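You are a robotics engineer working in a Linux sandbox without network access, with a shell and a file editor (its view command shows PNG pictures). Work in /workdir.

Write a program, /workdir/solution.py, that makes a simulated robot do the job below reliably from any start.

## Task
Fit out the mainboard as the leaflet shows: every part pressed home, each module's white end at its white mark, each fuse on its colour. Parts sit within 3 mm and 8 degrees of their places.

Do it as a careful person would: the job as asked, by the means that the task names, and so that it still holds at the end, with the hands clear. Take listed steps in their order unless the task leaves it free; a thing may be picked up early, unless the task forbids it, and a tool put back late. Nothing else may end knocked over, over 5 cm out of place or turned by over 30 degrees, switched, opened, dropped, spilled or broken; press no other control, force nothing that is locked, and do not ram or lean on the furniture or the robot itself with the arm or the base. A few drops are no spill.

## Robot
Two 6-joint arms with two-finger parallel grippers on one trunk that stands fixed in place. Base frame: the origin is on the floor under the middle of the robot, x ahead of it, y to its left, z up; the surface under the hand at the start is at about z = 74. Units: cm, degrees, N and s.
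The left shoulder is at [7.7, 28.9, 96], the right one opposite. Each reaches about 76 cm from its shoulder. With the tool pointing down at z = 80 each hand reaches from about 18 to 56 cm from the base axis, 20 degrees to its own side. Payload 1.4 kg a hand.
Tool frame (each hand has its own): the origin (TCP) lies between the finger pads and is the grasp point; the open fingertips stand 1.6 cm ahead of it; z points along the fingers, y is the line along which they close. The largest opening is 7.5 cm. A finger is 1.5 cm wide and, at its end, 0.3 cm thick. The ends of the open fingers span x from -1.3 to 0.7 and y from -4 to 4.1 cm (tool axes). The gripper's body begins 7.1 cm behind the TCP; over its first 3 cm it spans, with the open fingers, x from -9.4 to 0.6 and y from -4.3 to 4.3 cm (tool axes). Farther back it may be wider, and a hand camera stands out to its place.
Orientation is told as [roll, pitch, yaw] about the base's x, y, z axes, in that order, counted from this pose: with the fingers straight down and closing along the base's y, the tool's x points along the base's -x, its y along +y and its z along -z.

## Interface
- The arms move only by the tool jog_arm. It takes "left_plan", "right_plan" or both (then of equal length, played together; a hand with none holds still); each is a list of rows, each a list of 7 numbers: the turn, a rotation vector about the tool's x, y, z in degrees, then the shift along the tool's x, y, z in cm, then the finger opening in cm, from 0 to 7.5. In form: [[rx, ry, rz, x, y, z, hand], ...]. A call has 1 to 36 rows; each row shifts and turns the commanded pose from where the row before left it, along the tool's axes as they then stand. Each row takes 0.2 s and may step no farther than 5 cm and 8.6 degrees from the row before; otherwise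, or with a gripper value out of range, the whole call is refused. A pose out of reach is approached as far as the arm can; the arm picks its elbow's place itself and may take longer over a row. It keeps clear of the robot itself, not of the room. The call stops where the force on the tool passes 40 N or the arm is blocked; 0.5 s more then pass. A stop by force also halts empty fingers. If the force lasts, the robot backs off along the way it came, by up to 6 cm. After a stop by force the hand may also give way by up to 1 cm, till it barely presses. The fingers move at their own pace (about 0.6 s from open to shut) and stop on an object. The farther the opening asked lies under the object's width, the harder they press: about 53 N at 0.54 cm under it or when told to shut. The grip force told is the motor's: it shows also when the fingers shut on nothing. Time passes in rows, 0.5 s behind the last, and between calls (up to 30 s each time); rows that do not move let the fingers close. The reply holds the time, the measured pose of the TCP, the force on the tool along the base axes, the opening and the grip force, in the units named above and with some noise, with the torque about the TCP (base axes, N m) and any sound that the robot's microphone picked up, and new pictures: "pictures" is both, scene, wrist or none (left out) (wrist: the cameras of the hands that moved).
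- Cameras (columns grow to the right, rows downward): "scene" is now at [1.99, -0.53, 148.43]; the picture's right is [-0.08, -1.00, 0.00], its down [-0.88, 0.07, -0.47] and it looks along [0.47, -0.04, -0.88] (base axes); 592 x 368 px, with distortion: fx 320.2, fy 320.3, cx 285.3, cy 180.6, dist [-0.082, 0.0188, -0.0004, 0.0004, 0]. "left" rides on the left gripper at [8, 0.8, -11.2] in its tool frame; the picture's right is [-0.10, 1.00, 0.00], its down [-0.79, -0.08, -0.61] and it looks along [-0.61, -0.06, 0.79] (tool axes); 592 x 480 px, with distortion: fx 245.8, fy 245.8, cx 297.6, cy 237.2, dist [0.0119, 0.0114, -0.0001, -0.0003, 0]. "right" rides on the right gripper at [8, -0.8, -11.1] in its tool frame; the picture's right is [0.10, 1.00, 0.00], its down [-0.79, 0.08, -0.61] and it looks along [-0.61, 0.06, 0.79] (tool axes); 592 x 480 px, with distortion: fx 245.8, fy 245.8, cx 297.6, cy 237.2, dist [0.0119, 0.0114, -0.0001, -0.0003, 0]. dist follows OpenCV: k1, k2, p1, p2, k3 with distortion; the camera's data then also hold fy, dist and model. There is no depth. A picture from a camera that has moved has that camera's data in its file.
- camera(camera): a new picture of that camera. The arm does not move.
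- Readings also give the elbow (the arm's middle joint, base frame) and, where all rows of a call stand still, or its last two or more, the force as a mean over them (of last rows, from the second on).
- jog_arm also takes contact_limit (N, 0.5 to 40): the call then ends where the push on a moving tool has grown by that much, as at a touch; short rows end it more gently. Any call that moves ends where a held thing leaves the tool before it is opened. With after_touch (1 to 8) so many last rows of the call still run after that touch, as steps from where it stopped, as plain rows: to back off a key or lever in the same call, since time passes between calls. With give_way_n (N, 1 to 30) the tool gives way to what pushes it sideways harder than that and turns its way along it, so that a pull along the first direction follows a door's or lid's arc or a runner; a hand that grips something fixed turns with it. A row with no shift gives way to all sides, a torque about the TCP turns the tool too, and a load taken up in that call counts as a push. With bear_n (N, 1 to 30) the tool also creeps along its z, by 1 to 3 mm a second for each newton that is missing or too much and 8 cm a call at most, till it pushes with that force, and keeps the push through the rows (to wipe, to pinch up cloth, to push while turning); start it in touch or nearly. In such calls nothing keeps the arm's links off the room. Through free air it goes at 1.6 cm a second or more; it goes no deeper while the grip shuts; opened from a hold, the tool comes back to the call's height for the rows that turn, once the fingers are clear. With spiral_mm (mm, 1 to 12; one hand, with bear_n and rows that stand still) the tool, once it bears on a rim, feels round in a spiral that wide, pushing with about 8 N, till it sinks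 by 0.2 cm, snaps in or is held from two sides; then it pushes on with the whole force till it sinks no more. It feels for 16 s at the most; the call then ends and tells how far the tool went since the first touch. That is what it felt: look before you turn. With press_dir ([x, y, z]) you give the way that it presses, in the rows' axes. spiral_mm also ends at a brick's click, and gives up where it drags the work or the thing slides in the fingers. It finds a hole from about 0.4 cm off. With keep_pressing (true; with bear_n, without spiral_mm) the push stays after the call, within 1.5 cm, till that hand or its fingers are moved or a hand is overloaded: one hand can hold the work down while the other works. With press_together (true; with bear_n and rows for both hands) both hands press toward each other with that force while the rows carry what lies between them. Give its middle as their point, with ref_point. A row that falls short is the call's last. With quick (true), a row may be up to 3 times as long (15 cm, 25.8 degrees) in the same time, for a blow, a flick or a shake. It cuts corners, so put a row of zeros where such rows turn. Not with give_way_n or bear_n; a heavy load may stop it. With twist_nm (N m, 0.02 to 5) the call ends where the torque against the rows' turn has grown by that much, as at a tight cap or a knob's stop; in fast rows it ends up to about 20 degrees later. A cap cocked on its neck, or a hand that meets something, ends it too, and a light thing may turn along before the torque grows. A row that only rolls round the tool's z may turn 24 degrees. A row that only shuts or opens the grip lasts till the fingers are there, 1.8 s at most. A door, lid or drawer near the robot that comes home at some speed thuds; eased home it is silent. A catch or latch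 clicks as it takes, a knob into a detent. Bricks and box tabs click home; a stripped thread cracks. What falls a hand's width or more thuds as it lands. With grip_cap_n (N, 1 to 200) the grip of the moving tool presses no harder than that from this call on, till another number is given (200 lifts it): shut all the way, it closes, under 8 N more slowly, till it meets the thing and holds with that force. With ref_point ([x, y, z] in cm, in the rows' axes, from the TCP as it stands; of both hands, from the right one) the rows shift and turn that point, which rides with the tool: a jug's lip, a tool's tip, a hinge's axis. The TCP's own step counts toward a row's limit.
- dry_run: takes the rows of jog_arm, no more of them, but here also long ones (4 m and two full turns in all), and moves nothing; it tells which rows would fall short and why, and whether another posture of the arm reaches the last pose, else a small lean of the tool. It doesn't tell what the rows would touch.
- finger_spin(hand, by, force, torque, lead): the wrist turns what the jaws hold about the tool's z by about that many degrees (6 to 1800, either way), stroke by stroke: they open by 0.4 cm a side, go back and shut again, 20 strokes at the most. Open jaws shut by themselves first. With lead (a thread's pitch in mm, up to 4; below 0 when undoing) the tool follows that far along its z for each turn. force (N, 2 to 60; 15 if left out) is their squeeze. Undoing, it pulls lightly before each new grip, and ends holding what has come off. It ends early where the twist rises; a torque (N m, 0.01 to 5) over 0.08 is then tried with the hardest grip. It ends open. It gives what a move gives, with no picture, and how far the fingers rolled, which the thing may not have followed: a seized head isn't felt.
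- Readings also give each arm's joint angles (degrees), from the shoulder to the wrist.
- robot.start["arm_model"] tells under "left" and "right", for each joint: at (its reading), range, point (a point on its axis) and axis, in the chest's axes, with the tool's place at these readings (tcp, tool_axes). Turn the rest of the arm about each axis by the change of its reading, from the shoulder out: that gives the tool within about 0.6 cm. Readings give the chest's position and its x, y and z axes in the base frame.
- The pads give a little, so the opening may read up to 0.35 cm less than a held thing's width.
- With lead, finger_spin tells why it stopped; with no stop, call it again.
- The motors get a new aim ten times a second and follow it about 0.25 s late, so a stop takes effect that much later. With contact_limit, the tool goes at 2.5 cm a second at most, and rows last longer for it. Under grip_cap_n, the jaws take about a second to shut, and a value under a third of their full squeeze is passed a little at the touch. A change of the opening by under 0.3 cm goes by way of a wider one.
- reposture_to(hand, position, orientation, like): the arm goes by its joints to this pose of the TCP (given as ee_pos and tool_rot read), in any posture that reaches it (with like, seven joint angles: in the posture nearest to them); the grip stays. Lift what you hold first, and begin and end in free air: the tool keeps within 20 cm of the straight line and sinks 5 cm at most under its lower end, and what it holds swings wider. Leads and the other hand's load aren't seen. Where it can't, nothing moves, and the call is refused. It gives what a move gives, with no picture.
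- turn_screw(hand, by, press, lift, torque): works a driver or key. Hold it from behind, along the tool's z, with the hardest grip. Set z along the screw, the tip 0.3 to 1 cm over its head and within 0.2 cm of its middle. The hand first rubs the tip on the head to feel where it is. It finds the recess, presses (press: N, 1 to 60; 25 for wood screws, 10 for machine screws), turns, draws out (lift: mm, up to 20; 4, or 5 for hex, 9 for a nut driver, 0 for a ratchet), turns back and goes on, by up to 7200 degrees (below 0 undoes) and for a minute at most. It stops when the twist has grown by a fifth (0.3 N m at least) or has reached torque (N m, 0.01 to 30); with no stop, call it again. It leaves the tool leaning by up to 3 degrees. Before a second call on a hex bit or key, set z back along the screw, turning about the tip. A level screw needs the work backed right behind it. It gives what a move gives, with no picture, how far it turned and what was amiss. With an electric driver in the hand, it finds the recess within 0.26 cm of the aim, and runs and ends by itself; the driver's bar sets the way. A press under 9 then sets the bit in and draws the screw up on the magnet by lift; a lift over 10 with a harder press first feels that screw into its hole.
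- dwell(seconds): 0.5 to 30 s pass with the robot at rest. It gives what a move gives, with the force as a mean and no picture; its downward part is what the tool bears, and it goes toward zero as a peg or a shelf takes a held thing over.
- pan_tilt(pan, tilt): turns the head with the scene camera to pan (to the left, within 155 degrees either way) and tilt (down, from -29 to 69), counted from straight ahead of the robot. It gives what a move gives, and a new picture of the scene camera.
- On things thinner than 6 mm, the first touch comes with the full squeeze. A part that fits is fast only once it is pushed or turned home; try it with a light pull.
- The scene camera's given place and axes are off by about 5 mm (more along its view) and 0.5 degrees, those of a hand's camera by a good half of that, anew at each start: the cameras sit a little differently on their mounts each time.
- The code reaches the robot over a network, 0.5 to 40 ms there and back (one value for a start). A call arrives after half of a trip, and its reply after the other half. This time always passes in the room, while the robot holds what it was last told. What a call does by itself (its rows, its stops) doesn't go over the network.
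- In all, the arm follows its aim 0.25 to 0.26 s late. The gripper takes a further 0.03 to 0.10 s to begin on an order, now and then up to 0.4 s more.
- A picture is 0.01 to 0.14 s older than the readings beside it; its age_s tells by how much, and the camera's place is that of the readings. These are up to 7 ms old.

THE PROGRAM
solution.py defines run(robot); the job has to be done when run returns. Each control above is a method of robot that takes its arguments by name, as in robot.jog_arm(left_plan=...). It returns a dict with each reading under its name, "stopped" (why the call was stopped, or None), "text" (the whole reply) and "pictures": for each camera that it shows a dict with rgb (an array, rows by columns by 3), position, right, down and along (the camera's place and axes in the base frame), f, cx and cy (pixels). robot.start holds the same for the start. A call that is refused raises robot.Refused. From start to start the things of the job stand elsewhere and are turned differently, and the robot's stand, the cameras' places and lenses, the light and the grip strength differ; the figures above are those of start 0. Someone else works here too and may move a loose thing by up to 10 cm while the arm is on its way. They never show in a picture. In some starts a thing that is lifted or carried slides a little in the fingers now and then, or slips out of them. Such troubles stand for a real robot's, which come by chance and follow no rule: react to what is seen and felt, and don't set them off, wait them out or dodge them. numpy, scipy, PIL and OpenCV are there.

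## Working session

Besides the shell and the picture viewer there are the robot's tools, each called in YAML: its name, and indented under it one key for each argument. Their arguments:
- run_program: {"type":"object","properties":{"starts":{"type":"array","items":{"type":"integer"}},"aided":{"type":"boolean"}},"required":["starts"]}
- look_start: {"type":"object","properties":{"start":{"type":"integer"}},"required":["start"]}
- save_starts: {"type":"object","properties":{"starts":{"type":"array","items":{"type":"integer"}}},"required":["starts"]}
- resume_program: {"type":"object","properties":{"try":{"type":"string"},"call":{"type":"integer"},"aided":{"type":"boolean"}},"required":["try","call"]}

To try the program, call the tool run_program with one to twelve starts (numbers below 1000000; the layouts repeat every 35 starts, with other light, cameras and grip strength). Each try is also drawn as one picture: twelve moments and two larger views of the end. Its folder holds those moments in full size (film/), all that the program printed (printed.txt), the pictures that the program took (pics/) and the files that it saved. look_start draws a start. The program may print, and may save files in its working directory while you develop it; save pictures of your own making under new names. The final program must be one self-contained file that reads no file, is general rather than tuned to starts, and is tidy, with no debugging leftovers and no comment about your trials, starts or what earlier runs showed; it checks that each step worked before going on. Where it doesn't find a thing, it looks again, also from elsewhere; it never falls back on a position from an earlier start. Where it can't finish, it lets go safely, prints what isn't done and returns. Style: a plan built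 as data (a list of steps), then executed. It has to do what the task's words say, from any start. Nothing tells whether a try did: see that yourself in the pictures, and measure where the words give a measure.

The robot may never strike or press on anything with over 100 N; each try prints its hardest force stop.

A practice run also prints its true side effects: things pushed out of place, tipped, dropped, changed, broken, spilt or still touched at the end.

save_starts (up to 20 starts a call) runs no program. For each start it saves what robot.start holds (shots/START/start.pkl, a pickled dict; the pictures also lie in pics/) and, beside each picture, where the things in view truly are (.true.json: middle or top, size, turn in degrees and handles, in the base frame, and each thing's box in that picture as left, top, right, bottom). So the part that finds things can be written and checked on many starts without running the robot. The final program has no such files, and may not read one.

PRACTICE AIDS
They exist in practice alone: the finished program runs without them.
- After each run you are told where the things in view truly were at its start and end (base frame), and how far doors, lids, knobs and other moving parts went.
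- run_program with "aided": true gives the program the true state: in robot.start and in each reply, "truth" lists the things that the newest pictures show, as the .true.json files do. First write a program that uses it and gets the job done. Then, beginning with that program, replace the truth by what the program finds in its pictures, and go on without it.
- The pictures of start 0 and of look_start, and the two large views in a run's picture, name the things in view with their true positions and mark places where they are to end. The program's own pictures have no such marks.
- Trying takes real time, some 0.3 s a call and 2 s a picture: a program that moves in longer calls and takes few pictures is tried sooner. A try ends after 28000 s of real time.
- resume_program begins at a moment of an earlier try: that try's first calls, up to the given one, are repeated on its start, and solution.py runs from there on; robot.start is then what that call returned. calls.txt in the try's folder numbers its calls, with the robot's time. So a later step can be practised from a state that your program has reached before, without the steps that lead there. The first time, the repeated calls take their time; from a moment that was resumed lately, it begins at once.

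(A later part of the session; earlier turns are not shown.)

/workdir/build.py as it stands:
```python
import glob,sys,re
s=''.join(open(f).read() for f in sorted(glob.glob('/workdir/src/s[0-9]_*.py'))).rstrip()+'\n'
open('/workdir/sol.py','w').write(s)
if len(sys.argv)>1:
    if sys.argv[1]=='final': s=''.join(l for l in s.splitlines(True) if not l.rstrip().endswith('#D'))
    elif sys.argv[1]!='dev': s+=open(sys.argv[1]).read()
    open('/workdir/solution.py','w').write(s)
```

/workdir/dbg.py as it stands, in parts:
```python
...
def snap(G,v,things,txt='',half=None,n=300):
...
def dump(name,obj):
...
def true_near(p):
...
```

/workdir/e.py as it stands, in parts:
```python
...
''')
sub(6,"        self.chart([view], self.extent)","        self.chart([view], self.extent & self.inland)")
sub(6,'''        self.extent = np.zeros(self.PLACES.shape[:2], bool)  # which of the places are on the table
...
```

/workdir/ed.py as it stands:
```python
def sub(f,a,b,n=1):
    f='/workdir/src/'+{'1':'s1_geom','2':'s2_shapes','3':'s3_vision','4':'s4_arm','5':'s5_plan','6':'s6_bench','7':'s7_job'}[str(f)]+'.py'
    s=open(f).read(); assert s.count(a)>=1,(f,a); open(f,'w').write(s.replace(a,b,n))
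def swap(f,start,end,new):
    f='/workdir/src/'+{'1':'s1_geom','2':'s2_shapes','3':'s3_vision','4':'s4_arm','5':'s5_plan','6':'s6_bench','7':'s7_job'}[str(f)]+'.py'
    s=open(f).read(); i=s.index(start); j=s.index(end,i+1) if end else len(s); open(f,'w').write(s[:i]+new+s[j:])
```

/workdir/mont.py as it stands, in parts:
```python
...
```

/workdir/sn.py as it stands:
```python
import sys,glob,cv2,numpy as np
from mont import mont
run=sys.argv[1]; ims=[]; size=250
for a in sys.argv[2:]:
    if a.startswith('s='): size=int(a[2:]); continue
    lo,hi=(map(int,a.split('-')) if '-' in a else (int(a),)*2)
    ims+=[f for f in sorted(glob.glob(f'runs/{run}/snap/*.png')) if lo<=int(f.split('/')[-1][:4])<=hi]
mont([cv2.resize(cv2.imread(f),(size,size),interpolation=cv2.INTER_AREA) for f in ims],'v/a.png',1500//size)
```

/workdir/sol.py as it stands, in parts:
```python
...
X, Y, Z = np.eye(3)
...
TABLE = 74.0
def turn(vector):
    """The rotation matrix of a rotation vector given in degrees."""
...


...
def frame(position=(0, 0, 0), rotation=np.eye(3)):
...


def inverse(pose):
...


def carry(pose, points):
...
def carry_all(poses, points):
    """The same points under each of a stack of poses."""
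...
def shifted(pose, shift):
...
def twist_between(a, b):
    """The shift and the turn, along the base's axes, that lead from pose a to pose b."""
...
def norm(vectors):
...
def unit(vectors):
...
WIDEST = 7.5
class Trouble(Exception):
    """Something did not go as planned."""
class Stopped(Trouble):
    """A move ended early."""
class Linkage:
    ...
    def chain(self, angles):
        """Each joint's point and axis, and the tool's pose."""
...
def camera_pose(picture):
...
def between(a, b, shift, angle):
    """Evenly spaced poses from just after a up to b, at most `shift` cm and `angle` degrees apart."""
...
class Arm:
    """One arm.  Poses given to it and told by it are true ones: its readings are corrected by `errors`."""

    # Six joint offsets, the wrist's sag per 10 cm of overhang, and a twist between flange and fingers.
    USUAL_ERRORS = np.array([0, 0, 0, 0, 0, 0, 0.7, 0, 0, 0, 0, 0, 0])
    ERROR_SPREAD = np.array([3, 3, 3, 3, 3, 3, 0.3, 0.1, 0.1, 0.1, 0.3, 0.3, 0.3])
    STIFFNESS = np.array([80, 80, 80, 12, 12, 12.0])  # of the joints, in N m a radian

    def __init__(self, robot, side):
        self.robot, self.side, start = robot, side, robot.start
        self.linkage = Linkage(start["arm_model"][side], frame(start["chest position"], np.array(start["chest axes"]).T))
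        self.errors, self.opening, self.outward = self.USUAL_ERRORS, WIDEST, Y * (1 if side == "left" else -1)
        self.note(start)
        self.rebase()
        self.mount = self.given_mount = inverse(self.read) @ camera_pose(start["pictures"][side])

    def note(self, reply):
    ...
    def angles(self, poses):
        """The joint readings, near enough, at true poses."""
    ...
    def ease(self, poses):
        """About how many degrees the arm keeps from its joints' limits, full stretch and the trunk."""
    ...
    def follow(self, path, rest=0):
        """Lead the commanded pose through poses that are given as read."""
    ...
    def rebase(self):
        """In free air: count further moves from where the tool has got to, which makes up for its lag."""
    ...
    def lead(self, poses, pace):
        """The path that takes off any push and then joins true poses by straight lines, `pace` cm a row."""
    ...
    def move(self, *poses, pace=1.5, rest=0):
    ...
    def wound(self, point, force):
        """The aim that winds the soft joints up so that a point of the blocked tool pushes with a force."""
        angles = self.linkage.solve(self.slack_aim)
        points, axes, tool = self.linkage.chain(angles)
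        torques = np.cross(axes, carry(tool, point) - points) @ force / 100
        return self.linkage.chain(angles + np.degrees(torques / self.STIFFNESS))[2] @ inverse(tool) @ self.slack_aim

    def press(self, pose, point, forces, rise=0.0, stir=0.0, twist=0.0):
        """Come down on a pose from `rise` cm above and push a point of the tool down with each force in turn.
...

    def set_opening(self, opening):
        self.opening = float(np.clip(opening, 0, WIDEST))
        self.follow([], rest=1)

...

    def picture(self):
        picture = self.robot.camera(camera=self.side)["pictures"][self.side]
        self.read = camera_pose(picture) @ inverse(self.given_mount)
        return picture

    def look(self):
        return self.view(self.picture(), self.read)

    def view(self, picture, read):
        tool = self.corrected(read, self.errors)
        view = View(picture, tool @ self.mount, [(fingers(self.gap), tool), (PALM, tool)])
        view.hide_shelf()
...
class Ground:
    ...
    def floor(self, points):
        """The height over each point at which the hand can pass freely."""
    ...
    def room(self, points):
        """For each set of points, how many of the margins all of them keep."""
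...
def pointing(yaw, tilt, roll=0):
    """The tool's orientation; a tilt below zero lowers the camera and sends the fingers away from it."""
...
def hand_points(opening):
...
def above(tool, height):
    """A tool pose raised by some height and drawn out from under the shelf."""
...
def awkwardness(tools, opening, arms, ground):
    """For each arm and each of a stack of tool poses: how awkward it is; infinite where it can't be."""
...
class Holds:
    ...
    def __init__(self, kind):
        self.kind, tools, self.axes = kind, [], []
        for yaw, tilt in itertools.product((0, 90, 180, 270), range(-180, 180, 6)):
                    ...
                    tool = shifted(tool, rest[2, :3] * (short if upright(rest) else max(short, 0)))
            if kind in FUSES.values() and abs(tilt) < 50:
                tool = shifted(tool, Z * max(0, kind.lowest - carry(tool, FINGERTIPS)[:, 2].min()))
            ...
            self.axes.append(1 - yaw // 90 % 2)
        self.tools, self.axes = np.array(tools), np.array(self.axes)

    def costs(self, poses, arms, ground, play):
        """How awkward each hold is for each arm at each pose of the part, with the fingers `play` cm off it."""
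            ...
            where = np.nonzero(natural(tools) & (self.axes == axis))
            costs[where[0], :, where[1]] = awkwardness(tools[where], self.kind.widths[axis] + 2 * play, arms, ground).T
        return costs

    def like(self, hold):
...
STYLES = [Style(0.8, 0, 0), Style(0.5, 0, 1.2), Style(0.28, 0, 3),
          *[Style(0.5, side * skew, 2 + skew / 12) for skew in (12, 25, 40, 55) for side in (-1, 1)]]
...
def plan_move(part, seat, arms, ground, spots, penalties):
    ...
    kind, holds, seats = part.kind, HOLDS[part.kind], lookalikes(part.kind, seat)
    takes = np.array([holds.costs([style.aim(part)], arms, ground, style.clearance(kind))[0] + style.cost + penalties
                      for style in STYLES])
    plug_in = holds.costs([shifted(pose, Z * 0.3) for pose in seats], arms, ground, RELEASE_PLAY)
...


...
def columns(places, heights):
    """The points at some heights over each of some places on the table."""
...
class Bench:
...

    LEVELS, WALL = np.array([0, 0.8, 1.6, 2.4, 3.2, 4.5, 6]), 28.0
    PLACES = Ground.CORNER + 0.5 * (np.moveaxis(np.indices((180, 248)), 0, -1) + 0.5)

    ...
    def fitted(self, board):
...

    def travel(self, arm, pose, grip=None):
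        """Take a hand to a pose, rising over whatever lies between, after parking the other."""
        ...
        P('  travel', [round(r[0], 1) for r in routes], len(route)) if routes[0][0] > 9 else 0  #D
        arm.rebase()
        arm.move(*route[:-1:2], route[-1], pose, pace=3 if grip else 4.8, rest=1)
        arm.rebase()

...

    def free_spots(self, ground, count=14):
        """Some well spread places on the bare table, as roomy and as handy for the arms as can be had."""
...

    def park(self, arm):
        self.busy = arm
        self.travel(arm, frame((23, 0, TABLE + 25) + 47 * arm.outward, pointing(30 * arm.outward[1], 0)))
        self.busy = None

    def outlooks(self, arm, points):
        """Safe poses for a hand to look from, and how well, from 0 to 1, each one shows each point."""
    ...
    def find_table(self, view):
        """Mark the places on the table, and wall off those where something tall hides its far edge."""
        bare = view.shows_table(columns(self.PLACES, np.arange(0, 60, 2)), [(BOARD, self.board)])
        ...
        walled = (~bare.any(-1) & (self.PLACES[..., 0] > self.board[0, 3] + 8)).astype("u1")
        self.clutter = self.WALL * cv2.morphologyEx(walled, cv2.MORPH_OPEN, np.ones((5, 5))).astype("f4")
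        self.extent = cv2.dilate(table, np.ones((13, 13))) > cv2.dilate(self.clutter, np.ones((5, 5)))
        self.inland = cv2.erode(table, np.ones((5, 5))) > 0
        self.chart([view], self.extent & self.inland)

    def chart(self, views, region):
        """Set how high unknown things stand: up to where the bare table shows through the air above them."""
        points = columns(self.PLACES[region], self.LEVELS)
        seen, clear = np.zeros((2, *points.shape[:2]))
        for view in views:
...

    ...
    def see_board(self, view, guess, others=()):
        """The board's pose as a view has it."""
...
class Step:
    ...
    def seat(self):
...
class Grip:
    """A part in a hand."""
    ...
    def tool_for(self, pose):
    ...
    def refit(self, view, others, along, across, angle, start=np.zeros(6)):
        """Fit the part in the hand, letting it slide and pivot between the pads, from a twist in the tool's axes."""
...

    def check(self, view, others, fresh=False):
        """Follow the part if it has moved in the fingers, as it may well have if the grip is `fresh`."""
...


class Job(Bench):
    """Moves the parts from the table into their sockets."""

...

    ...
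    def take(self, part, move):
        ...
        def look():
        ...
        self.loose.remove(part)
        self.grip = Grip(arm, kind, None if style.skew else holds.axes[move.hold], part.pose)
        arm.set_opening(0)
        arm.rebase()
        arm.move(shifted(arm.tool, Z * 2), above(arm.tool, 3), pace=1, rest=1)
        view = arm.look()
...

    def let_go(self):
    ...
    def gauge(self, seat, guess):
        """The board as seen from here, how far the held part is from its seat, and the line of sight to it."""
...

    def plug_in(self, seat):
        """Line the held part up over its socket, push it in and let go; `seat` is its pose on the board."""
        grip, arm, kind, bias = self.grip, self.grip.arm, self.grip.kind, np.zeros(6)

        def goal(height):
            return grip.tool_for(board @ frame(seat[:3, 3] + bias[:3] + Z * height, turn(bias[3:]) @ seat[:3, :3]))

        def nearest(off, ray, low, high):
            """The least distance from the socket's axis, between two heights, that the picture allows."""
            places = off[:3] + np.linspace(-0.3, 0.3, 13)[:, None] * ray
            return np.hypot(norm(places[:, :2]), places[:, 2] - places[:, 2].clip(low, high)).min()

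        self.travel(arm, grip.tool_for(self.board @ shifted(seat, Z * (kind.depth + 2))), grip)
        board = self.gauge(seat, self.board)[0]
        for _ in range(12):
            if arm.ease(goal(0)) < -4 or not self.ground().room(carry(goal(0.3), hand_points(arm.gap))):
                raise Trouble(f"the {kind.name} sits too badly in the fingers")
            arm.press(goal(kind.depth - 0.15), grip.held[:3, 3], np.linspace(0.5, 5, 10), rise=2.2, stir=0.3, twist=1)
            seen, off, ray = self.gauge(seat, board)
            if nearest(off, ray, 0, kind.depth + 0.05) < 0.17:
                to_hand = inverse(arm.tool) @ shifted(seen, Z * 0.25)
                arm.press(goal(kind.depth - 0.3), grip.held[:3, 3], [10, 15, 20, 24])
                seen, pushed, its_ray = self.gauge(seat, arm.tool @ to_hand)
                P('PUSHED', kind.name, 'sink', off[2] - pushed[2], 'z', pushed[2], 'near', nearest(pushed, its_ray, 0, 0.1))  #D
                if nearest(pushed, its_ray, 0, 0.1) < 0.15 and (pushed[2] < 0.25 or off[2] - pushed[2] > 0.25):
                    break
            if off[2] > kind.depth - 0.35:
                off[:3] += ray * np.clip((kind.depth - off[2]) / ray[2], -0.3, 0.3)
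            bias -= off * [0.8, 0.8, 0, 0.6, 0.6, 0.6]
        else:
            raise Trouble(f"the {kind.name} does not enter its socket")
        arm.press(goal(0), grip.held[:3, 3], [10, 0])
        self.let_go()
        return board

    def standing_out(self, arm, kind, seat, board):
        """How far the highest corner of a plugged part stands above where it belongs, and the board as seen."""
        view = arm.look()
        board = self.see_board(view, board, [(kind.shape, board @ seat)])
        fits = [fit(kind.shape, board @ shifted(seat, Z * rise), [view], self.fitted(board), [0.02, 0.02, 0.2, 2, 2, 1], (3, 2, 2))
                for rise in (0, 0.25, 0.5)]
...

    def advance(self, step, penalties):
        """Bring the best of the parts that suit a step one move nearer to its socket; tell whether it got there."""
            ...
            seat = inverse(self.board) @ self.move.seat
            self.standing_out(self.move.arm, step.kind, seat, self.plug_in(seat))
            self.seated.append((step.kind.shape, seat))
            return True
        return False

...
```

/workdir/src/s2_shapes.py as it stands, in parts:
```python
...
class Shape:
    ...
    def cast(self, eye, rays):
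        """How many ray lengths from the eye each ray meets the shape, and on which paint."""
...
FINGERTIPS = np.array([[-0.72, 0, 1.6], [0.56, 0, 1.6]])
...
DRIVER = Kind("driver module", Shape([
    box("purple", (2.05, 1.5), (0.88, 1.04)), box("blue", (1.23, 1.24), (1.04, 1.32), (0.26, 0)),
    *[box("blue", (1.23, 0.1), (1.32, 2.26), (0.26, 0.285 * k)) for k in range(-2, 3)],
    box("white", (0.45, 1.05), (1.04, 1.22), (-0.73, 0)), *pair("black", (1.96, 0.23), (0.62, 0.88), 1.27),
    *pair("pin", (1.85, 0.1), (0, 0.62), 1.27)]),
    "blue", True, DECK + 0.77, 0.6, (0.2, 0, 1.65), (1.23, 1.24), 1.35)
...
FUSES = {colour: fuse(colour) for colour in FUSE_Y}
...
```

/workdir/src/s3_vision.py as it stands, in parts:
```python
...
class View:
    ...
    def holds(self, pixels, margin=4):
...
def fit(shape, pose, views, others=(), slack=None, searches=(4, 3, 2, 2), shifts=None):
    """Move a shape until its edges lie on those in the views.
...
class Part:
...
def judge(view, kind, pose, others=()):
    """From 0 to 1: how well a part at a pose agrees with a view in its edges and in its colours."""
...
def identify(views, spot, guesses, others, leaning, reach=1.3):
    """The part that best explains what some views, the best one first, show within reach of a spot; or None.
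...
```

```bash
cd /workdir; grep -B3 "PUSHED" runs/025_start3/out.txt | grep -oE "^\[[0-9]+\] PUSHED [a-z ]+" | tr -d '[]' | while read n r; do m=$((n-1)); grep -E "^$m [lr] " runs/025_start3/log.txt | cut -c1-170; done; sed -n '676,686p' runs/025_start3/log.txt | cut -c1-200; grep -E "^\[(67[6-9]|68[0-9])\]" runs/025_start3/out.txt | cut -c1-200
```

```text
178 l 5 [-5.4   6.93  0.76  3.7   1.99  6.23] g0.00 {} -> [48.85, 5.57, 77.63] [0.7, -8.2, 2.5] F [0.5, 0.2, 23.1] g 2.68 53.0 None t 503.5 4.4s []
198 l 5 [ 6.93  4.08 -1.55  2.99 -2.44  5.88] g0.00 {} -> [48.74, 9.91, 77.36] [-4.9, -12.1, -86.9] F [-2.4, 0.4, 23.3] g 4.34 52.7 None t 532.0 3.1s []
238 l 5 [-5.13  9.92  1.09  5.21  1.9   6.68] g0.00 {} -> [53.88, 9.1, 78.13] [0.6, -11.9, 2.0] F [-0.9, 1.6, 23.3] g 1.2 52.8 None t 601.2 3.9s []
259 l 5 [-6.3  12.43  2.2   7.13  2.59  6.53] g0.00 {} -> [54.03, 5.37, 77.68] [1.3, -18.1, 1.6] F [-4.3, 2.9, 25.8] g 1.19 53.0 None t 634.8 2.8s []
317 l 5 [-7.12 14.19  3.59  8.54  3.06  6.46] g0.00 {} -> [53.76, 1.33, 77.74] [2.0, -24.0, 1.2] F [-0.6, 1.3, 23.3] g 1.17 52.5 None t 733.9 3.2s []
340 r 5 [ 6.23 15.84 -3.4   9.46 -2.98  5.37] g0.00 {} -> [53.51, -4.18, 77.82] [1.1, -26.9, 1.5] F [-1.6, -1.5, 21.0] g 1.18 52.8 None t 775.1 2.3s []
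363 r 5 [-9.22  7.18  4.3   5.44  3.72  6.43] g0.00 {} -> [54.33, -7.96, 77.99] [1.8, -25.5, 90.6] F [-0.6, 0.6, 22.1] g 1.2 53.3 None t 815.2 2.1s []
387 r 5 [ 6.63 10.01 -1.46  5.49 -2.59  6.89] g0.00 {} -> [50.69, -0.6, 77.38] [0.9, -13.4, 0.6] F [-5.1, -2.8, 22.0] g 1.82 53.1 None t 846.3 2.1s []
409 r 5 [-8.2  12.33  7.71  8.31  4.73  4.2 ] g0.00 {} -> [47.01, -0.79, 77.29] [2.2, -37.2, 90.4] F [-1.3, -2.0, 24.5] g 1.45 52.5 None t 873.9 1.5s []
448 r 5 [  7.22 -16.68   7.32  -8.74  -4.3    5.47] g0.00 {} -> [48.72, -5.79, 77.45] [-0.4, 42.7, -89.4] F [-1.2, 1.1, 20.6] g 1.81 52.7 None t 940.6 1.5s []
519 r 5 [  7.87 -15.29   5.52  -7.57  -4.2    5.74] g0.00 {} -> [48.6, -7.97, 78.24] [-1.1, 36.7, -90.0] F [-0.5, 0.7, 23.5] g 1.8 52.9 None t 1074.8 1.9s []
523 r 5 [  7.86 -15.29   5.52  -7.57  -4.19   5.74] g0.00 {} -> [48.58, -7.88, 78.23] [-1.5, 37.2, -90.4] F [-0.4, -0.6, 23.1] g 1.79 53.0 None t 1082.4 1.6s []
537 r 5 [  7.72 -15.56   5.74  -7.74  -4.18   5.69] g0.00 {} -> [48.6, -7.87, 77.76] [-1.8, 37.4, -90.9] F [-0.5, 0.9, 21.9] g 1.8 53.2 None t 1115.2 1.8s []
592 r 5 [ 7.15 -4.23  5.56 -8.35 -3.98  5.71] g0.00 {} -> [48.98, -10.78, 78.43] [-0.4, 42.1, -89.1] F [-1.3, 0.2, 23.3] g 1.8 52.5 None t 1219.6 2.3s []
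631 l 5 [-5.76 16.35  2.85  9.61  2.64  6.15] g0.00 {} -> [58.11, 9.21, 77.23] [0.3, -24.2, 1.9] F [-5.0, 2.2, 24.5] g 1.99 53.0 None t 1287.6 1.2s []
676 camera {'camera': 'left'} t None 0.7s
677 l 21 [-38.85  -3.38 -74.38  -5.57  28.2   -1.72] g0.00 {} -> [59.01, 4.36, 81.35] [-2.0, -27.5, 2.1] F [-12.0, 7.8, 0.0] g 1.99 52.9 None t 1376.1 3.7s []
678 camera {'camera': 'left'} t None 0.7s
679 l 18 [-3.03  5.16  0.62  4.06  1.42  4.39] g0.00 {} -> [58.79, 5.31, 78.34] [-0.8, -26.7, 2.8] F [3.6, -1.3, 4.7] g 1.99 53.0 None t 1381.0 2.9s []
680 camera {'camera': 'left'} t None 0.7s
681 l 21 [ 0.03  0.04  0.15 -0.08 -0.15  0.02] g0.00 {} -> [59.0, 5.16, 78.14] [-1.0, -26.6, 2.8] F [-1.6, 1.6, 4.5] g 1.99 52.7 None t 1386.9 3.5s []
682 camera {'camera': 'left'} t None 0.9s
683 l 5 [-6.62 16.22  3.41  9.62  2.88  6.79] g0.00 {} -> [58.67, 5.24, 77.18] [-0.1, -25.4, 2.4] F [9.2, -6.7, 0.2] g 1.99 52.7 stopped in row 5 (left hand): the arm was blocked (hand on something ou
684 l 5 [-0.   -0.   -0.   -1.31 -0.02 -2.7 ] g0.00 {} -> [59.35, 4.9, 77.85] [-0.8, -26.2, 2.7] F [8.4, -3.9, -8.5] g 1.99 52.5 None t 1390.9 1.0s []
685 l 6 [-0.   -0.   -0.   -1.38 -0.07 -2.67] g0.00 {} -> [58.67, 5.29, 82.1] [-0.1, -25.1, 2.4] F [-2.8, 1.1, -1.1] g 1.99 53.1 None t 1392.5 1.0s []
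686 l 13 [-27.26  -1.97 -54.81   2.05  15.26   2.22] g0.00 {} -> [48.75, 18.11, 80.04] [3.5, -28.3, 61.2] F [-6.5, 2.8, 0.9] g 1.99 52.8 None t 1396.0 2.4s []
[676]   held [0.8 0.8] 0.80 1 [ 0.    0.   -0.07 -0.19  0.06  0.18] gap 1.99
[678]   board 0.65 249 [ 0.16 -0.02 -0.11  0.13  0.17  0.15]
[678]   held [0.82 0.75] 0.82 0 [-0.    0.   -0.   -0.01 -0.    0.01] gap 1.99
[678] gauge off [ 0.17 -0.58  3.73 -0.89 -0.93 -0.85] F 0.00 ('terminal plug', [58.5, 4.0, 80.4], 88.0, 1)
[680]   board 0.70 233 [-0.16  0.21  0.04  0.23 -0.04  0.09]
[680]   held [0.69 0.68] 0.69 0 [-0.    0.   -0.   -0.01  0.    0.01] gap 1.99
[680] gauge off [ 0.12  0.19  0.62 -0.1  -0.06  0.25] F 4.70 ('terminal plug', [58.4, 4.7, 77.4], 90.0, 0)
[682]   board 0.64 201 [-0.13  0.23  0.03  0.15  0.09  0.07]
[682]   held [0.72 0.68] 0.72 0 [ 0.    0.    0.   -0.   -0.    0.01] gap 1.99
[682] gauge off [ 0.24  0.    0.44 -0.24 -0.1   0.24] F 4.50 ('terminal plug', [58.5, 4.5, 77.2], 90.0, 0)
[683]    call {} stopped in row 5 (left hand): the arm was blocked (hand on something outside); the commanded pose is now the measured one [] F [9.2, -6.7, 0.2]
[683] !!!!! terminal plug 2 stopped in row 5 (left hand): the arm was blocked (hand on something outside); the commanded pose is now the measured one
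[684] !!!!! terminal plug 2 the left hand fell short
[687] set down 2.00 [ 0.   -0.11 -0.5  -0.29  0.2   0.35]
```

```bash
cd /workdir; grep -E "gauge|PUSHED" runs/025_start3/out.txt | awk -F'[][]' '($2>=350 && $2<=366)||($2>=505&&$2<=595)' | cut -c1-150
```

```text
[358] gauge off [ 0.17  0.29  3.21  0.23 -0.29  0.02] F -0.70 ('driver module', [54.4, -7.0, 79.8], -91.0, 2)
[360] gauge off [ 0.29  0.13  0.19  0.53 -0.2  -0.24] F 6.50 ('driver module', [54.5, -7.2, 76.8], -91.0, 2)
[362] gauge off [ 0.1   0.13  0.18  0.7  -0.17  0.1 ] F 5.00 ('driver module', [54.3, -7.2, 76.8], -90.0, 2)
[364] gauge off [ 0.08  0.13  0.14  0.6  -0.17 -0.09] F 22.10 ('driver module', [54.3, -7.2, 76.8], -91.0, 1)
[364] PUSHED driver module sink 0.05 z 0.14 near 0.14
[510] gauge off [ 0.02 -0.01  3.36  0.04  0.15  0.4 ] F 0.80 ('blue fuse', [49.1, -6.2, 79.8], 96.0, 4)
[512] gauge off [ 0.27  0.35  0.76  7.34 -0.66 -0.13] F 6.00 ('blue fuse', [49.3, -6.1, 77.1], 95.0, 4)
[514] gauge off [-0.29 -0.59 -0.09 -4.77  1.   -0.38] F 4.30 ('blue fuse', [48.8, -6.8, 76.3], 95.0, 13)
[516] gauge off [ 0.34  0.31  0.72 -0.06 -0.81  0.13] F 4.30 ('blue fuse', [49.4, -6.0, 77.1], 95.0, 9)
[518] gauge off [-0.06  0.04  0.78 -0.18  0.   -0.12] F 5.30 ('blue fuse', [49.0, -6.3, 77.2], 94.0, 9)
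[520] gauge off [-0.05  0.05  0.7  -0.1  -0.47  0.19] F 23.50 ('blue fuse', [49.0, -6.3, 77.1], 95.0, 9)
[520] PUSHED blue fuse sink 0.08 z 0.70 near 0.32
[522] gauge off [ 0.01  0.01  0.79  0.08  0.14 -0.07] F 5.00 ('blue fuse', [49.1, -6.3, 77.2], 94.0, 8)
[524] gauge off [-0.01  0.04  0.72  0.44 -0.14 -0.17] F 23.10 ('blue fuse', [49.0, -6.3, 77.1], 94.0, 7)
[524] PUSHED blue fuse sink 0.07 z 0.72 near 0.33
[526] gauge off [-0.13  0.15  0.29 -1.81 -0.31  0.4 ] F 2.20 ('blue fuse', [48.9, -6.1, 76.7], 94.0, 7)
[528] gauge off [-0.13  0.15  0.29  0.4   0.03 -0.21] F 4.50 ('blue fuse', [48.9, -6.2, 76.7], 93.0, 5)
[530] gauge off [-0.14  0.15  0.43  0.52  0.1   0.31] F 4.30 ('blue fuse', [48.9, -6.2, 76.8], 94.0, 4)
[532] gauge off [-0.04 -0.7  -0.06 -0.87  0.58 -0.55] F 4.40 ('blue fuse', [49.0, -7.0, 76.3], 93.0, 5)
[534] gauge off [ 0.4   0.11  0.75  0.81 -0.68  0.05] F 4.00 ('blue fuse', [49.4, -6.2, 77.1], 93.0, 5)
[536] gauge off [ 0.    0.11  0.68  0.62 -0.37 -0.1 ] F 3.90 ('blue fuse', [49.0, -6.2, 77.1], 93.0, 4)
[538] gauge off [-0.11  0.1   0.16 -0.06  0.23 -0.17] F 21.90 ('blue fuse', [48.9, -6.2, 76.5], 93.0, 4)
[538] PUSHED blue fuse sink 0.52 z 0.16 near 0.15
[579] gauge off [ 0.2   0.49  3.46  0.77 -0.63  0.78] F 1.00 ('yellow fuse', [49.1, -8.2, 80.7], 90.0, 12)
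[581] gauge off [-0.67 -0.8  -0.94 -1.7   1.85 -0.81] F 3.00 ('yellow fuse', [48.4, -9.4, 76.3], 89.0, 15)
[583] gauge off [ 0.31  0.17 -0.11  0.54 -0.19 -0.37] F 4.60 ('yellow fuse', [49.3, -8.5, 77.1], 89.0, 12)
[585] gauge off [ 0.05  0.35 -0.2   0.53 -0.2   0.1 ] F 3.30 ('yellow fuse', [49.0, -8.3, 77.0], 89.0, 10)
[587] gauge off [-0.28 -0.56 -0.93 -1.4   0.96 -0.11] F 2.30 ('yellow fuse', [48.7, -9.2, 76.3], 89.0, 12)
[589] gauge off [ 0.35  0.29 -0.11  0.64 -0.76 -0.04] F 3.70 ('yellow fuse', [49.3, -8.4, 77.1], 89.0, 10)
[591] gauge off [  0.11   0.07  -0.22 -11.75  -0.17  -0.04] F 4.40 ('yellow fuse', [49.1, -8.6, 77.1], 89.0, 10)
[593] gauge off [ 0.1   0.08 -0.2   0.26 -0.31  0.43] F 23.30 ('yellow fuse', [49.1, -8.8, 77.1], 90.0, 2)
[593] PUSHED yellow fuse sink -0.01 z -0.20 near 0.09
```

```bash
cd /workdir; grep -E "gauge|PUSHED" runs/025_start3/out.txt | awk -F'[][]' '($2<350)||($2>366&&$2<505)' | cut -c1-140 | sed 's/gauge off//; s/ module//'
```

```text
[142]  [ 0.2   0.2   3.21 -0.34 -0.26 -0.09] F -0.40 ('screen', [48.9, 5.0, 79.5], -90.0, 2)
[169]  [-0.03 -0.31  3.26 -0.53 -0.01 -0.31] F -0.20 ('screen', [48.8, 4.5, 79.5], -90.0, 2)
[171]  [ 0.4   0.1   0.71 -0.14 -0.47  0.18] F 6.50 ('screen', [49.2, 4.9, 77.0], -90.0, 2)
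[173]  [ 0.12  0.24  0.71  0.33 -0.12  0.27] F 6.30 ('screen', [48.9, 5.0, 77.0], -90.0, 2)
[175]  [ 0.11  0.17  0.71  0.15 -0.48  0.05] F 6.00 ('screen', [48.9, 5.0, 77.0], -90.0, 2)
[177]  [-0.03  0.01  0.5   0.06 -0.29  0.23] F 4.20 ('screen', [48.8, 4.8, 76.8], -90.0, 2)
[179]  [-0.03  0.01  0.25  0.1   0.03  0.23] F 23.10 ('screen', [48.8, 4.8, 76.5], -90.0, 2)
[179] PUSHED screen sink 0.26 z 0.25 near 0.08
[195]  [ 0.2   0.14  3.38  0.22 -0.77  0.58] F 0.30 ('processor', [49.2, 9.1, 79.7], -89.0, 2)
[197]  [ 0.03  0.03  0.54  0.31  0.16 -0.09] F 6.20 ('processor', [49.0, 9.0, 76.8], -90.0, 1)
[199]  [ 0.    0.02  0.01  0.45  0.2  -0.32] F 23.30 ('processor', [49.0, 9.0, 76.3], -90.0, 1)
[199] PUSHED processor sink 0.52 z 0.01 near 0.02
[233]  [ 0.11  0.15  3.33  0.26 -0.37  0.48] F -0.90 ('driver', [54.5, 8.7, 79.8], -89.0, 1)
[235]  [ 0.22 -0.18  0.84  0.01 -0.37 -0.78] F 8.50 ('driver', [54.6, 8.3, 77.4], -90.0, 1)
[237]  [-0.11 -0.01  0.59  0.04 -0.08 -0.43] F 6.70 ('driver', [54.2, 8.5, 77.2], -90.0, 1)
[239]  [-0.18 -0.    0.13  0.48  0.45 -0.3 ] F 23.30 ('driver', [54.2, 8.5, 76.7], -90.0, 2)
[239] PUSHED driver sink 0.46 z 0.13 near 0.04
[256]  [ 0.38 -0.04  3.86 -0.46 -0.49 -0.19] F 0.40 ('driver', [54.7, 4.5, 80.5], -89.0, 0)
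[258]  [-0.08 -0.02  0.47  0.67  0.29 -0.2 ] F 7.00 ('driver', [54.2, 4.5, 77.1], -89.0, 2)
[260]  [-0.13 -0.    0.06  1.23  0.52 -0.24] F 25.80 ('driver', [54.2, 4.5, 76.7], -90.0, 2)
[260] PUSHED driver sink 0.41 z 0.06 near 0.04
[314]  [ 0.51  0.45  3.89 -0.57 -0.66 -0.09] F 0.40 ('driver', [54.8, 1.0, 80.5], -90.0, 1)
[316]  [-0.08  0.01  0.52  0.69 -0.08  0.33] F 5.80 ('driver', [54.3, 0.5, 77.1], -90.0, 2)
[318]  [-0.14  0.01  0.07  1.18  0.04  0.32] F 23.30 ('driver', [54.2, 0.5, 76.7], -90.0, 2)
[318] PUSHED driver sink 0.45 z 0.07 near 0.02
[335]  [ 0.11  0.17  3.54  0.41 -0.49  0.2 ] F -0.20 ('driver', [54.5, -3.3, 80.1], -90.0, 1)
[337]  [ 0.34  0.24  0.79  0.42 -0.63  0.11] F 5.10 ('driver', [54.7, -3.3, 77.4], -90.0, 1)
[339]  [-0.19 -0.01  0.58  0.28  0.07 -0.04] F 7.90 ('driver', [54.2, -3.5, 77.2], -90.0, 1)
[341]  [-0.22 -0.    0.12  0.52 -0.31  0.05] F 21.00 ('driver', [54.2, -3.5, 76.7], -90.0, 1)
[341] PUSHED driver sink 0.46 z 0.12 near 0.01
[384]  [-0.31  0.46  3.53  0.54 -2.98  0.64] F 0.90 ('blue relay', [50.3, 0.4, 80.2], 91.0, 1)
[386]  [ 0.12  0.02  0.44  0.18 -0.36 -0.59] F 5.10 ('blue relay', [50.8, 0.0, 77.1], 90.0, 2)
[388]  [ 0.08  0.01  0.01  0.06 -0.17 -0.55] F 22.00 ('blue relay', [50.7, 0.0, 76.7], 90.0, 2)
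[388] PUSHED relay sink 0.42 z 0.01 near 0.01
[406]  [ 0.35 -0.46  3.46  0.04 -0.2  -0.34] F 1.00 ('blue relay', [47.7, -0.6, 80.2], -90.0, 4)
[408]  [ 0.03  0.1   0.31  0.05  0.07 -0.08] F 6.70 ('blue relay', [47.4, -0.1, 77.0], -90.0, 4)
[410]  [ 0.    0.12  0.02 -0.16 -0.02  0.13] F 24.50 ('blue relay', [47.4, 0.0, 76.7], -90.0, 3)
[410] PUSHED relay sink 0.29 z 0.02 near 0.02
[445]  [ 0.3   0.26  3.62  0.42 -0.47  0.53] F -0.50 ('red fuse', [49.2, -3.7, 80.3], 90.0, 3)
[447]  [ 0.07  0.06  0.29  0.71 -0.12 -0.28] F 3.60 ('red fuse', [49.0, -3.9, 77.0], 90.0, 2)
[449]  [ 0.03  0.06 -0.17 -0.23 -0.87 -0.24] F 20.60 ('red fuse', [49.0, -3.9, 76.5], 90.0, 3)
[449] PUSHED red fuse sink 0.46 z -0.17 near 0.02
```

```bash
cd /workdir; cat > e1.py <<'EOF'
from ed import *
# 1. leaflet ramp, charting inland only
sub(6,'''        self.clutter = self.WALL * cv2.morphologyEx(walled, cv2.MORPH_OPEN, np.ones((5, 5))).astype("f4")
        self.extent = cv2.dilate(table, np.ones((13, 13))) > cv2.dilate(self.clutter, np.ones((5, 5)))
''','''        walled = cv2.morphologyEx(walled, cv2.MORPH_OPEN, np.ones((5, 5)))
        behind = maximum_filter1d(0.5 * walled.cumsum(0), 17, axis=1)
        self.clutter = (walled * np.minimum(1 + self.SLOPE * behind, self.WALL)).astype("f4")
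        self.extent = cv2.dilate(table, np.ones((13, 13))) > cv2.dilate(walled, np.ones((5, 5)))
''')
sub(6,'"""Mark the places on the table, and wall off those where something tall hides its far edge."""','"""Mark the places on the table, and wall off those where the leaflet, leaning back, hides its far edge."""')
sub(6,'LEVELS, WALL = np.array([0, 0.8, 1.6, 2.4, 3.2, 4.5, 6]), 28.0','LEVELS, WALL, SLOPE = np.array([0, 0.8, 1.6, 2.4, 3.2, 4.5, 6]), 28.0, 1.6')
sub(6,'self.chart([view], self.extent & self.inland)','self.chart([view], self.extent)')
sub(6,'''        points = columns(self.PLACES[region], self.LEVELS)
''','''        region = region & self.inland
        points = columns(self.PLACES[region], self.LEVELS)
''')
# 2. travel
swap(6,'    def travel(','    def free_spots(','''    def way(self, arm, pose, points):
        """The poses by which a hand, with some points on it, gets to a pose over whatever lies between."""
        ground, direct, routes = self.ground(), np.array(arm.route(pose)), []
        bow = np.sin(np.linspace(0, np.pi, len(direct))).clip(0) ** 0.5
        for detour in (0, -7, 7, -14):
            route = np.array([shifted(step, X * detour * share) for step, share in zip(direct, bow)])
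            swept = carry_all(route, points)
            lifts = (ground.floor(swept) + 0.5 - swept[..., 2]).max(1).clip(0)
            route[:, 2, 3] += maximum_filter1d(lifts, 7)
            routes.append((lifts.max() + 0.8 * abs(detour) + max(0, -4 - arm.ease(route).min()), route))
        route = min(routes, key=lambda option: option[0])[1]
        P('  travel', [round(r[0], 1) for r in routes], len(route)) if routes[0][0] > 9 else 0  #D
        return [*route[:-1:2], route[-1], pose]

    def travel(self, arm, pose, grip=None, near=1.2):
        """Take a hand near to a pose, after parking the other."""
        if self.busy not in (None, arm):
            self.park(self.busy)
        self.busy = arm
        points = np.vstack([hand_points(arm.opening), *([carry(grip.held, grip.kind.shape.points)] if grip else [])])
        arm.rebase()
        for _ in range(3):
            arm.follow(arm.lead(self.way(arm, pose, points), 3 if grip else 4.8), rest=1)
            arm.rebase()
            miss = twist_between(arm.tool, pose)
            if norm(miss[:3]) < near and norm(miss[3:]) < 3 * near:
                return
            P('  missed', miss)  #D
        raise Stopped(f"the {arm.side} hand fell short")

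    def glide(self, arm, pose):
        """Travel to a pose to look from, for which coming near is good enough."""
        arm.opening = WIDEST
        with suppress(Stopped):
            self.travel(arm, pose, near=5)

''')
sub(6,'pointing(30 * arm.outward[1], 0)))','pointing(30 * arm.outward[1], 0)), near=5)')
swap(4,'    def picture(','    def look(','''    def picture(self):
        """A picture taken with the hand at rest."""
        for _ in range(4):
            picture, before = self.robot.camera(camera=self.side)["pictures"][self.side], self.read
            self.read = camera_pose(picture) @ inverse(self.given_mount)
            if norm(twist_between(before, self.read) * [1, 1, 1, 0.25, 0.25, 0.25]) < 0.1:
                break
            P('  still moving', twist_between(before, self.read))  #D
        return picture

''')
# 3. wind-up limit
sub(4,'''        torques = np.cross(axes, carry(tool, point) - points) @ force / 100
        return self.linkage.chain(angles + np.degrees(torques / self.STIFFNESS))[2] @ inverse(tool) @ self.slack_aim
''','''        levers = np.cross(axes, carry(tool, point) - points)
        bends = levers @ force / 100 / self.STIFFNESS
        bends /= max(1, norm(bends @ levers) / self.MOST_WOUND)
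        return self.linkage.chain(angles + np.degrees(bends))[2] @ inverse(tool) @ self.slack_aim
''')
sub(4,'''in N m a radian
''','''in N m a radian
    MOST_WOUND = 13.5  # how far the aim may lie from the tool before the robot takes the arm for blocked
''')
# 5. grip check
swap(7,'    def check(','class Job(','''    def feel(self):
        """Make sure that the fingers' opening suits the part."""
        if self.arm.gap < 0.25:
            raise Trouble(f"the {self.kind.name} is not in the hand")
        if self.axis is not None and not -0.5 < self.arm.gap - self.kind.widths[self.axis] < 0.45:
            raise Trouble(f"the {self.kind.name} is not square in the fingers")

    def check(self, view, others, fresh=False):
        """Follow the part if it has moved in the fingers, as it may well have if the grip is `fresh`."""
        kind, small = self.kind, self.kind in FUSES.values()
        self.feel()
        if self.axis is None:
            return
        poses = [self.refit(view, others, *slack).pose for slack in ((0.002, 0.004, 0.1), (0.15 if fresh else 0.05, 0.25, 2))]
        merits = [judge(view, kind, pose, others) + bonus for pose, bonus in zip(poses, (0 if fresh else 0.07, 0))]
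        if max(merits) < 0.55:
            ray = unit(carry(self.pose, kind.grip) - view.eye) @ self.arm.tool[:3, :3]
            for slide, angle in itertools.product((-0.7, -0.35, 0, 0.35, 0.7), (0,) if small else (-14, 0, 14)):
                start = np.r_[slide * unit(np.cross(ray, Y)), Y * angle]
                poses.append(self.refit(view, others, 0.08 if small else 0.2, 0.25, 2 if small else 6, start).pose)
                merits.append(judge(view, kind, poses[-1], others) - 0.1)
        P('  held', np.array(merits[:2]), max(merits), np.argmax(merits), twist_between(self.held, inverse(self.arm.tool) @ poses[np.argmax(merits)]), 'gap', self.arm.gap)  #D
        self.held = inverse(self.arm.tool) @ poses[np.argmax(merits)]


''')
sub(7,'''        self.grip = Grip(arm, kind, None if style.skew else holds.axes[move.hold], part.pose)
        arm.set_opening(0)
        arm.rebase()
''','''        grip, opening = Grip(arm, kind, None if style.skew else holds.axes[move.hold], part.pose), arm.opening
        arm.set_opening(0)
        try:
            grip.feel()
        except Trouble:
            arm.set_opening(opening)
            raise
        self.grip = grip
        arm.rebase()
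''')
swap(7,'    def plug_in(','    def advance(','''    def plug_in(self, seat):
        """Line the held part up over its socket, push it in and let go; `seat` is its pose on the board."""
        grip, arm, kind, bias = self.grip, self.grip.arm, self.grip.kind, np.zeros(6)

        def goal(height):
            return grip.tool_for(board @ frame(seat[:3, 3] + probe + bias[:3] + Z * height, turn(bias[3:]) @ seat[:3, :3]))

        def nearest(off, ray, low, high):
            """The least distance from the socket's axis, between two heights, that the picture allows."""
            places = off[:3] + np.linspace(-0.3, 0.3, 13)[:, None] * ray
            return np.hypot(norm(places[:, :2]), places[:, 2] - places[:, 2].clip(low, high)).min()

        self.travel(arm, grip.tool_for(self.board @ shifted(seat, Z * (kind.depth + 2))), grip)
        board = self.gauge(seat, self.board)[0]
        unsure = unit(np.cross(arm.tool[:3, 1] @ board[:3, :3], Z))
        probes = itertools.cycle(np.outer([0, 0.15, -0.15, 0.28, -0.28], unsure))
        probe = next(probes)
        for attempt in range(14):
            if arm.ease(goal(0)) < -4 or not self.ground().room(carry(goal(0.6), hand_points(arm.gap))):
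                raise Trouble(f"the {kind.name} sits too badly in the fingers")
            arm.press(goal(kind.depth - 0.15), grip.held[:3, 3], np.linspace(0.5, 5, 10), rise=2.2, stir=0.3, twist=1)
            seen, off, ray = self.gauge(seat, board)
            off[:3] -= probe
            on_rim = off[2] > kind.depth - 0.35
            if nearest(off, ray, 0.15, kind.depth + 0.05) < 0.17:
                to_hand = inverse(arm.tool) @ shifted(seen, Z * 0.25)
                arm.push(goal(kind.depth - 0.3), grip.held[:3, 3])
                seen, pushed, its_ray = self.gauge(seat, arm.tool @ to_hand)
                P('PUSHED', kind.name, 'try', attempt, 'sink', off[2] - pushed[2], 'z', pushed[2], 'near', nearest(pushed, its_ray, -0.1, 0.3))  #D
                if off[2] - pushed[2] > 0.2 and nearest(pushed, its_ray, -0.1, 0.3) < 0.15 + norm(probe):
                    break
                probe = next(probes) if on_rim and norm(off[:2]) < 0.12 else probe
            off[:3] += ray * np.clip((on_rim * kind.depth - off[2]) / ray[2], -0.3, 0.3)
            gain = max(0.5, 0.85 - 0.1 * attempt) if on_rim else min(0.45, 0.35 / norm(off[:2]))
            bias -= off * [gain, gain, 0, 0.5, 0.5, 0.5]
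        else:
            raise Trouble(f"the {kind.name} does not enter its socket")
        arm.press(goal(0), grip.held[:3, 3], [10, 0])
        self.let_go()

    def inspect(self, arm, kind, seat):
        """Find a part at its seat by looking from two sides."""
        pose, views = self.board @ seat, [arm.look()]
        middle, others = carry(pose, kind.shape.middle), self.fitted(self.board)
        poses, merits = self.outlooks(arm, middle[None])
        sights = unit(carry_all(poses, arm.mount[None, :3, 3])[:, 0] - middle)
        parallax = norm(np.cross(sights, unit(views[0].eye - middle))).clip(0, 0.65)
        self.glide(arm, poses[(merits[:, 0] * parallax - 0.001 * norm(arm.angles(poses) - arm.angles(arm.tool))).argmax()])
        views.append(arm.look())
        for view in views:
            view.pose = self.board @ inverse(self.see_board(view, self.board, [(kind.shape, pose)])) @ view.pose
        rough = identify(views, pose[:3, 3], [(kind, shifted(pose, -pose[:3, 3]))], others, True, 1.0)
        poses = [fit(kind.shape, start, views, others, [0.3, 0.3, 0.3, 3, 3, 3], (3, 2, 2)).pose
                 for start in [pose, shifted(pose, Z * 0.3), *([rough.pose] if rough else [])]]
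        parts = [Part(kind, pose, np.mean([judge(view, kind, pose, others) for view in views]), True) for pose in poses]
        part = max(parts, key=lambda part: part.quality)
        P('seated?', kind.name, np.array([p.quality for p in parts]), twist_between(self.board @ seat @ frame(kind.shape.middle), part.pose @ frame(kind.shape.middle)), true_near(part.middle)); [snap(G, view, [part.thing, *others], 'seated') for view in views]; dump('seated', (kind.name, views, self.board, part.pose, others, seat))  #D
        if part.quality < 0.45:
            raise Trouble(f"the {kind.name} is not in its socket")
        return part

    def press_home(self, part):
        """Push on the top of a plugged part with the shut fingertips."""
        over = np.r_[part.kind.grip[:2], 5]
        top, options = carry(part.pose, over - Z * part.kind.shape.cast(over, -Z[None])[0]), []
        for yaw, tilt in itertools.product(range(-40, 41, 20), range(-40, 21, 10)):
            tip = FINGERTIPS.mean(0) if tilt == 0 else min(FINGERTIPS, key=lambda tip: pointing(yaw, tilt)[2] @ tip)
            options.append((frame(top, pointing(yaw, tilt)) @ frame(-tip), tip))
        costs = awkwardness(np.array([tool for tool, _ in options]), 0, self.arms, self.ground())
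        side, best = np.unravel_index((costs - [[0.3 * (arm is self.busy)] for arm in self.arms]).argmin(), costs.shape)
        arm, (tool, tip) = self.arms[side], options[best]
        arm.opening = 0
        self.travel(arm, shifted(tool, Z * 2.5))
        for attempt in range(6):
            board = self.see_board(arm.look(), self.board, [part.thing])
            off = carry(self.board @ inverse(board) @ arm.tool, tip) - top
            P('pressing', off)  #D
            if attempt and norm(off[:2]) < 0.25:
                arm.push(tool, tip)
                break
            tool = shifted(tool, -0.7 * off * [1, 1, 0] if attempt else (board - self.board)[:3, 3])
            arm.press(shifted(tool, -Z * 0.15), tip, [1, 2, 4], rise=2)
        arm.move(shifted(tool, Z * 4), rest=1)

    def make_fast(self, kind, seat):
        """Press a plugged part until it is home, and tell whether it is; if not, it counts as loose again."""
        for attempt in range(3):
            part = self.inspect(self.busy, kind, seat)
            off = twist_between(self.board @ seat @ frame(kind.shape.middle), part.pose @ frame(kind.shape.middle))
            if attempt == 2 or off[2] < 0.1 + 0.04 * attempt and norm(off[3:]) < 4.5 or norm(off[:2]) > 0.3 or norm(off[3:]) > 14:
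                break
            self.press_home(part)
        if norm(off[:3]) < 0.23 and norm(off[3:]) < 6.5:
            self.seated.append((kind.shape, seat))
            return True
        print(f"the {kind.name} sits wrongly")
        P('!!!!! sits wrongly', off)  #D
        self.loose.insert(0, part)
        return False

''')
sub(7,'''            self.standing_out(self.move.arm, step.kind, seat, self.plug_in(seat))
            self.seated.append((step.kind.shape, seat))
            return True
''','''            self.plug_in(seat)
            return self.make_fast(step.kind, seat)
''')
sub(7,'''        arm.rebase()
        arm.move(shifted(arm.tool, Z * 2), above(arm.tool, 3), pace=1, rest=1)
        if self.grip and arm.gap > 0.3:''','''        if carry(arm.tool, FINGERTIPS)[:, 2].min() < TABLE + 5.5:
            with suppress(Stopped):
                arm.move(shifted(arm.tool, Z * 3), above(arm.tool, 4), pace=1, rest=1)
        if self.grip and arm.gap > 0.3:''')
sub(4,'''    def set_opening(''','''    def push(self, pose, point):
        """Bear down hard with a tool that is in touch; the robot may end that early, having pushed all it will."""
        with suppress(Stopped):
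            self.press(pose, point, [10, 15, 20, 24])

    def set_opening(''')
EOF
python3 e1.py && python3 build.py dev && python3 -c "import sol"; grep -E "^\[(26[5-9]|27[0-5])\]" runs/025_start3/out.txt | cut -c1-220; python3 sn.py 025_start3 266-275
```

```text
[265]   board 0.75 507 [ 0.04  0.09  0.07 -0.1  -0.02  0.18]
[265] seated? [0.53 0.53 0.37] 76 [ 0.04  0.04  0.05  2.84 -2.18  0.29] ('driver module', [54.2, 4.5, 76.7], -90.0, 2)
[265] plan driver module cost 3.62 take 0.02
[265] ===== driver module 3 left axis 0 tilt 5.65 [34.7  20.34 74.74] 0.75 Style(play=0.8, skew=0, cost=0) stop [36.25 20.75]
[267] hover 0.75 [ 0.02 -0.09 -0.06 -0.11 -0.05 -0.16] [(0.75, [0.0, -1.0, -143.0]), (0.73, [-1.0, -0.0, -143.0]), (0.72, [-1.0, -0.0, -143.0]), (0.56, [0.0, 0.0, 37.0])]
[269] look [0.69 0.69] [ 0.08 -0.12 -0.2   0.19 -0.02  0.41] tips over foot 3.63 F 0.40 off [ 0.09  0.07  2.26 -0.57 -0.6  -0.12]
[271] look [0.66 0.65] [-0.08 -0.02  0.12  0.61 -0.34  0.16] tips over foot 1.25 F 0.70 off [ 0.16  0.02 -0.11 -0.78  0.6  -0.58]
[274] !!!!! driver module 3 the driver module is not square in the fingers
```

View /workdir/v/a.png

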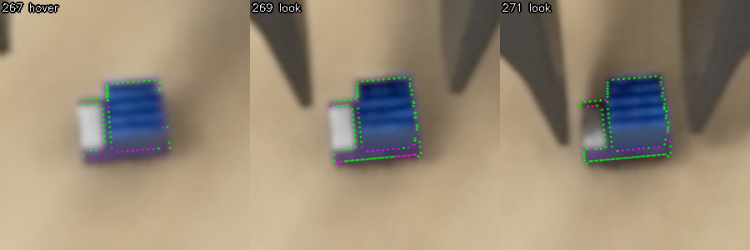

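```bash
cd /workdir; cat > e2.py <<'EOF'
from ed import *
swap(7,'''        arm, (tool, tip) = self.arms[side], options[best]
''','    def make_fast(','''        if np.isinf(costs[side, best]):
            return
        arm, (tool, tip) = self.arms[side], options[best]
        arm.opening = 0
        self.travel(arm, shifted(tool, Z * 2.5))
        seen = self.see_board(arm.look(), self.board, [part.thing])
        tool = seen @ inverse(self.board) @ shifted(tool, -Z * 0.15)
        for _ in range(5):
            arm.press(tool, tip, [1, 2, 4], rise=2)
            seen = self.see_board(arm.look(), seen, [part.thing])
            off = carry(self.board @ inverse(seen) @ arm.tool, tip) - top
            P('pressing', off)  #D
            if norm(off[:2]) < 0.25:
                arm.push(tool, tip)
                break
            tool = shifted(tool, off * [-0.7, -0.7, 0])
        arm.move(shifted(tool, Z * 4), rest=1)

''')
sub(5,'''            if kind in FUSES.values() and abs(tilt) < 50:''','''            if kind is DRIVER and yaw % 180:
                tool = shifted(tool, Z * 0.2)
            if kind in FUSES.values() and abs(tilt) < 50:''')
sub(5,'''+ style.cost + penalties
                      for style in STYLES])''','''+ style.cost + penalties
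                      for style in STYLES])''')
sub(5,'''        self.tools, self.axes = np.array(tools), np.array(self.axes)
''','''        self.tools, self.axes = np.array(tools), np.array(self.axes)
        self.risks = 1.2 * (self.axes == 0) * (kind is DRIVER)  # a driver's heat sink offers little to hold end on
''')
sub(5,'''            costs[where[0], :, where[1]] = awkwardness(tools[where], self.kind.widths[axis] + 2 * play, arms, ground).T
        return costs
''','''            costs[where[0], :, where[1]] = awkwardness(tools[where], self.kind.widths[axis] + 2 * play, arms, ground).T
        return costs + self.risks
''')
EOF
python3 e2.py && python3 build.py dev && python3 -c "import sol" && cat > st.py <<'EOF'
import sys,glob,re
for d in sorted(glob.glob(f'/workdir/runs/{sys.argv[1]}_start*'),key=lambda d:int(d.split('start')[1])):
    L=open(d+'/out.txt').read().split('\n')
    T=[l for l in L if '!!!!!' in l]
    print(d.split('/')[-1],'calls',L[-2].split()[0],'moves',sum('=====' in l for l in L),'pecks',sum('gauge off' in l for l in L),'pushes',sum('PUSHED' in l for l in L),'inspections',sum('seated?' in l for l in L),'troubles',len(T))
    for l in T[:int(sys.argv[2]) if len(sys.argv)>2 else 6]: print('    ',l[:150].replace('!!!!! ',''))
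EOF
```

```text
(no output)
```

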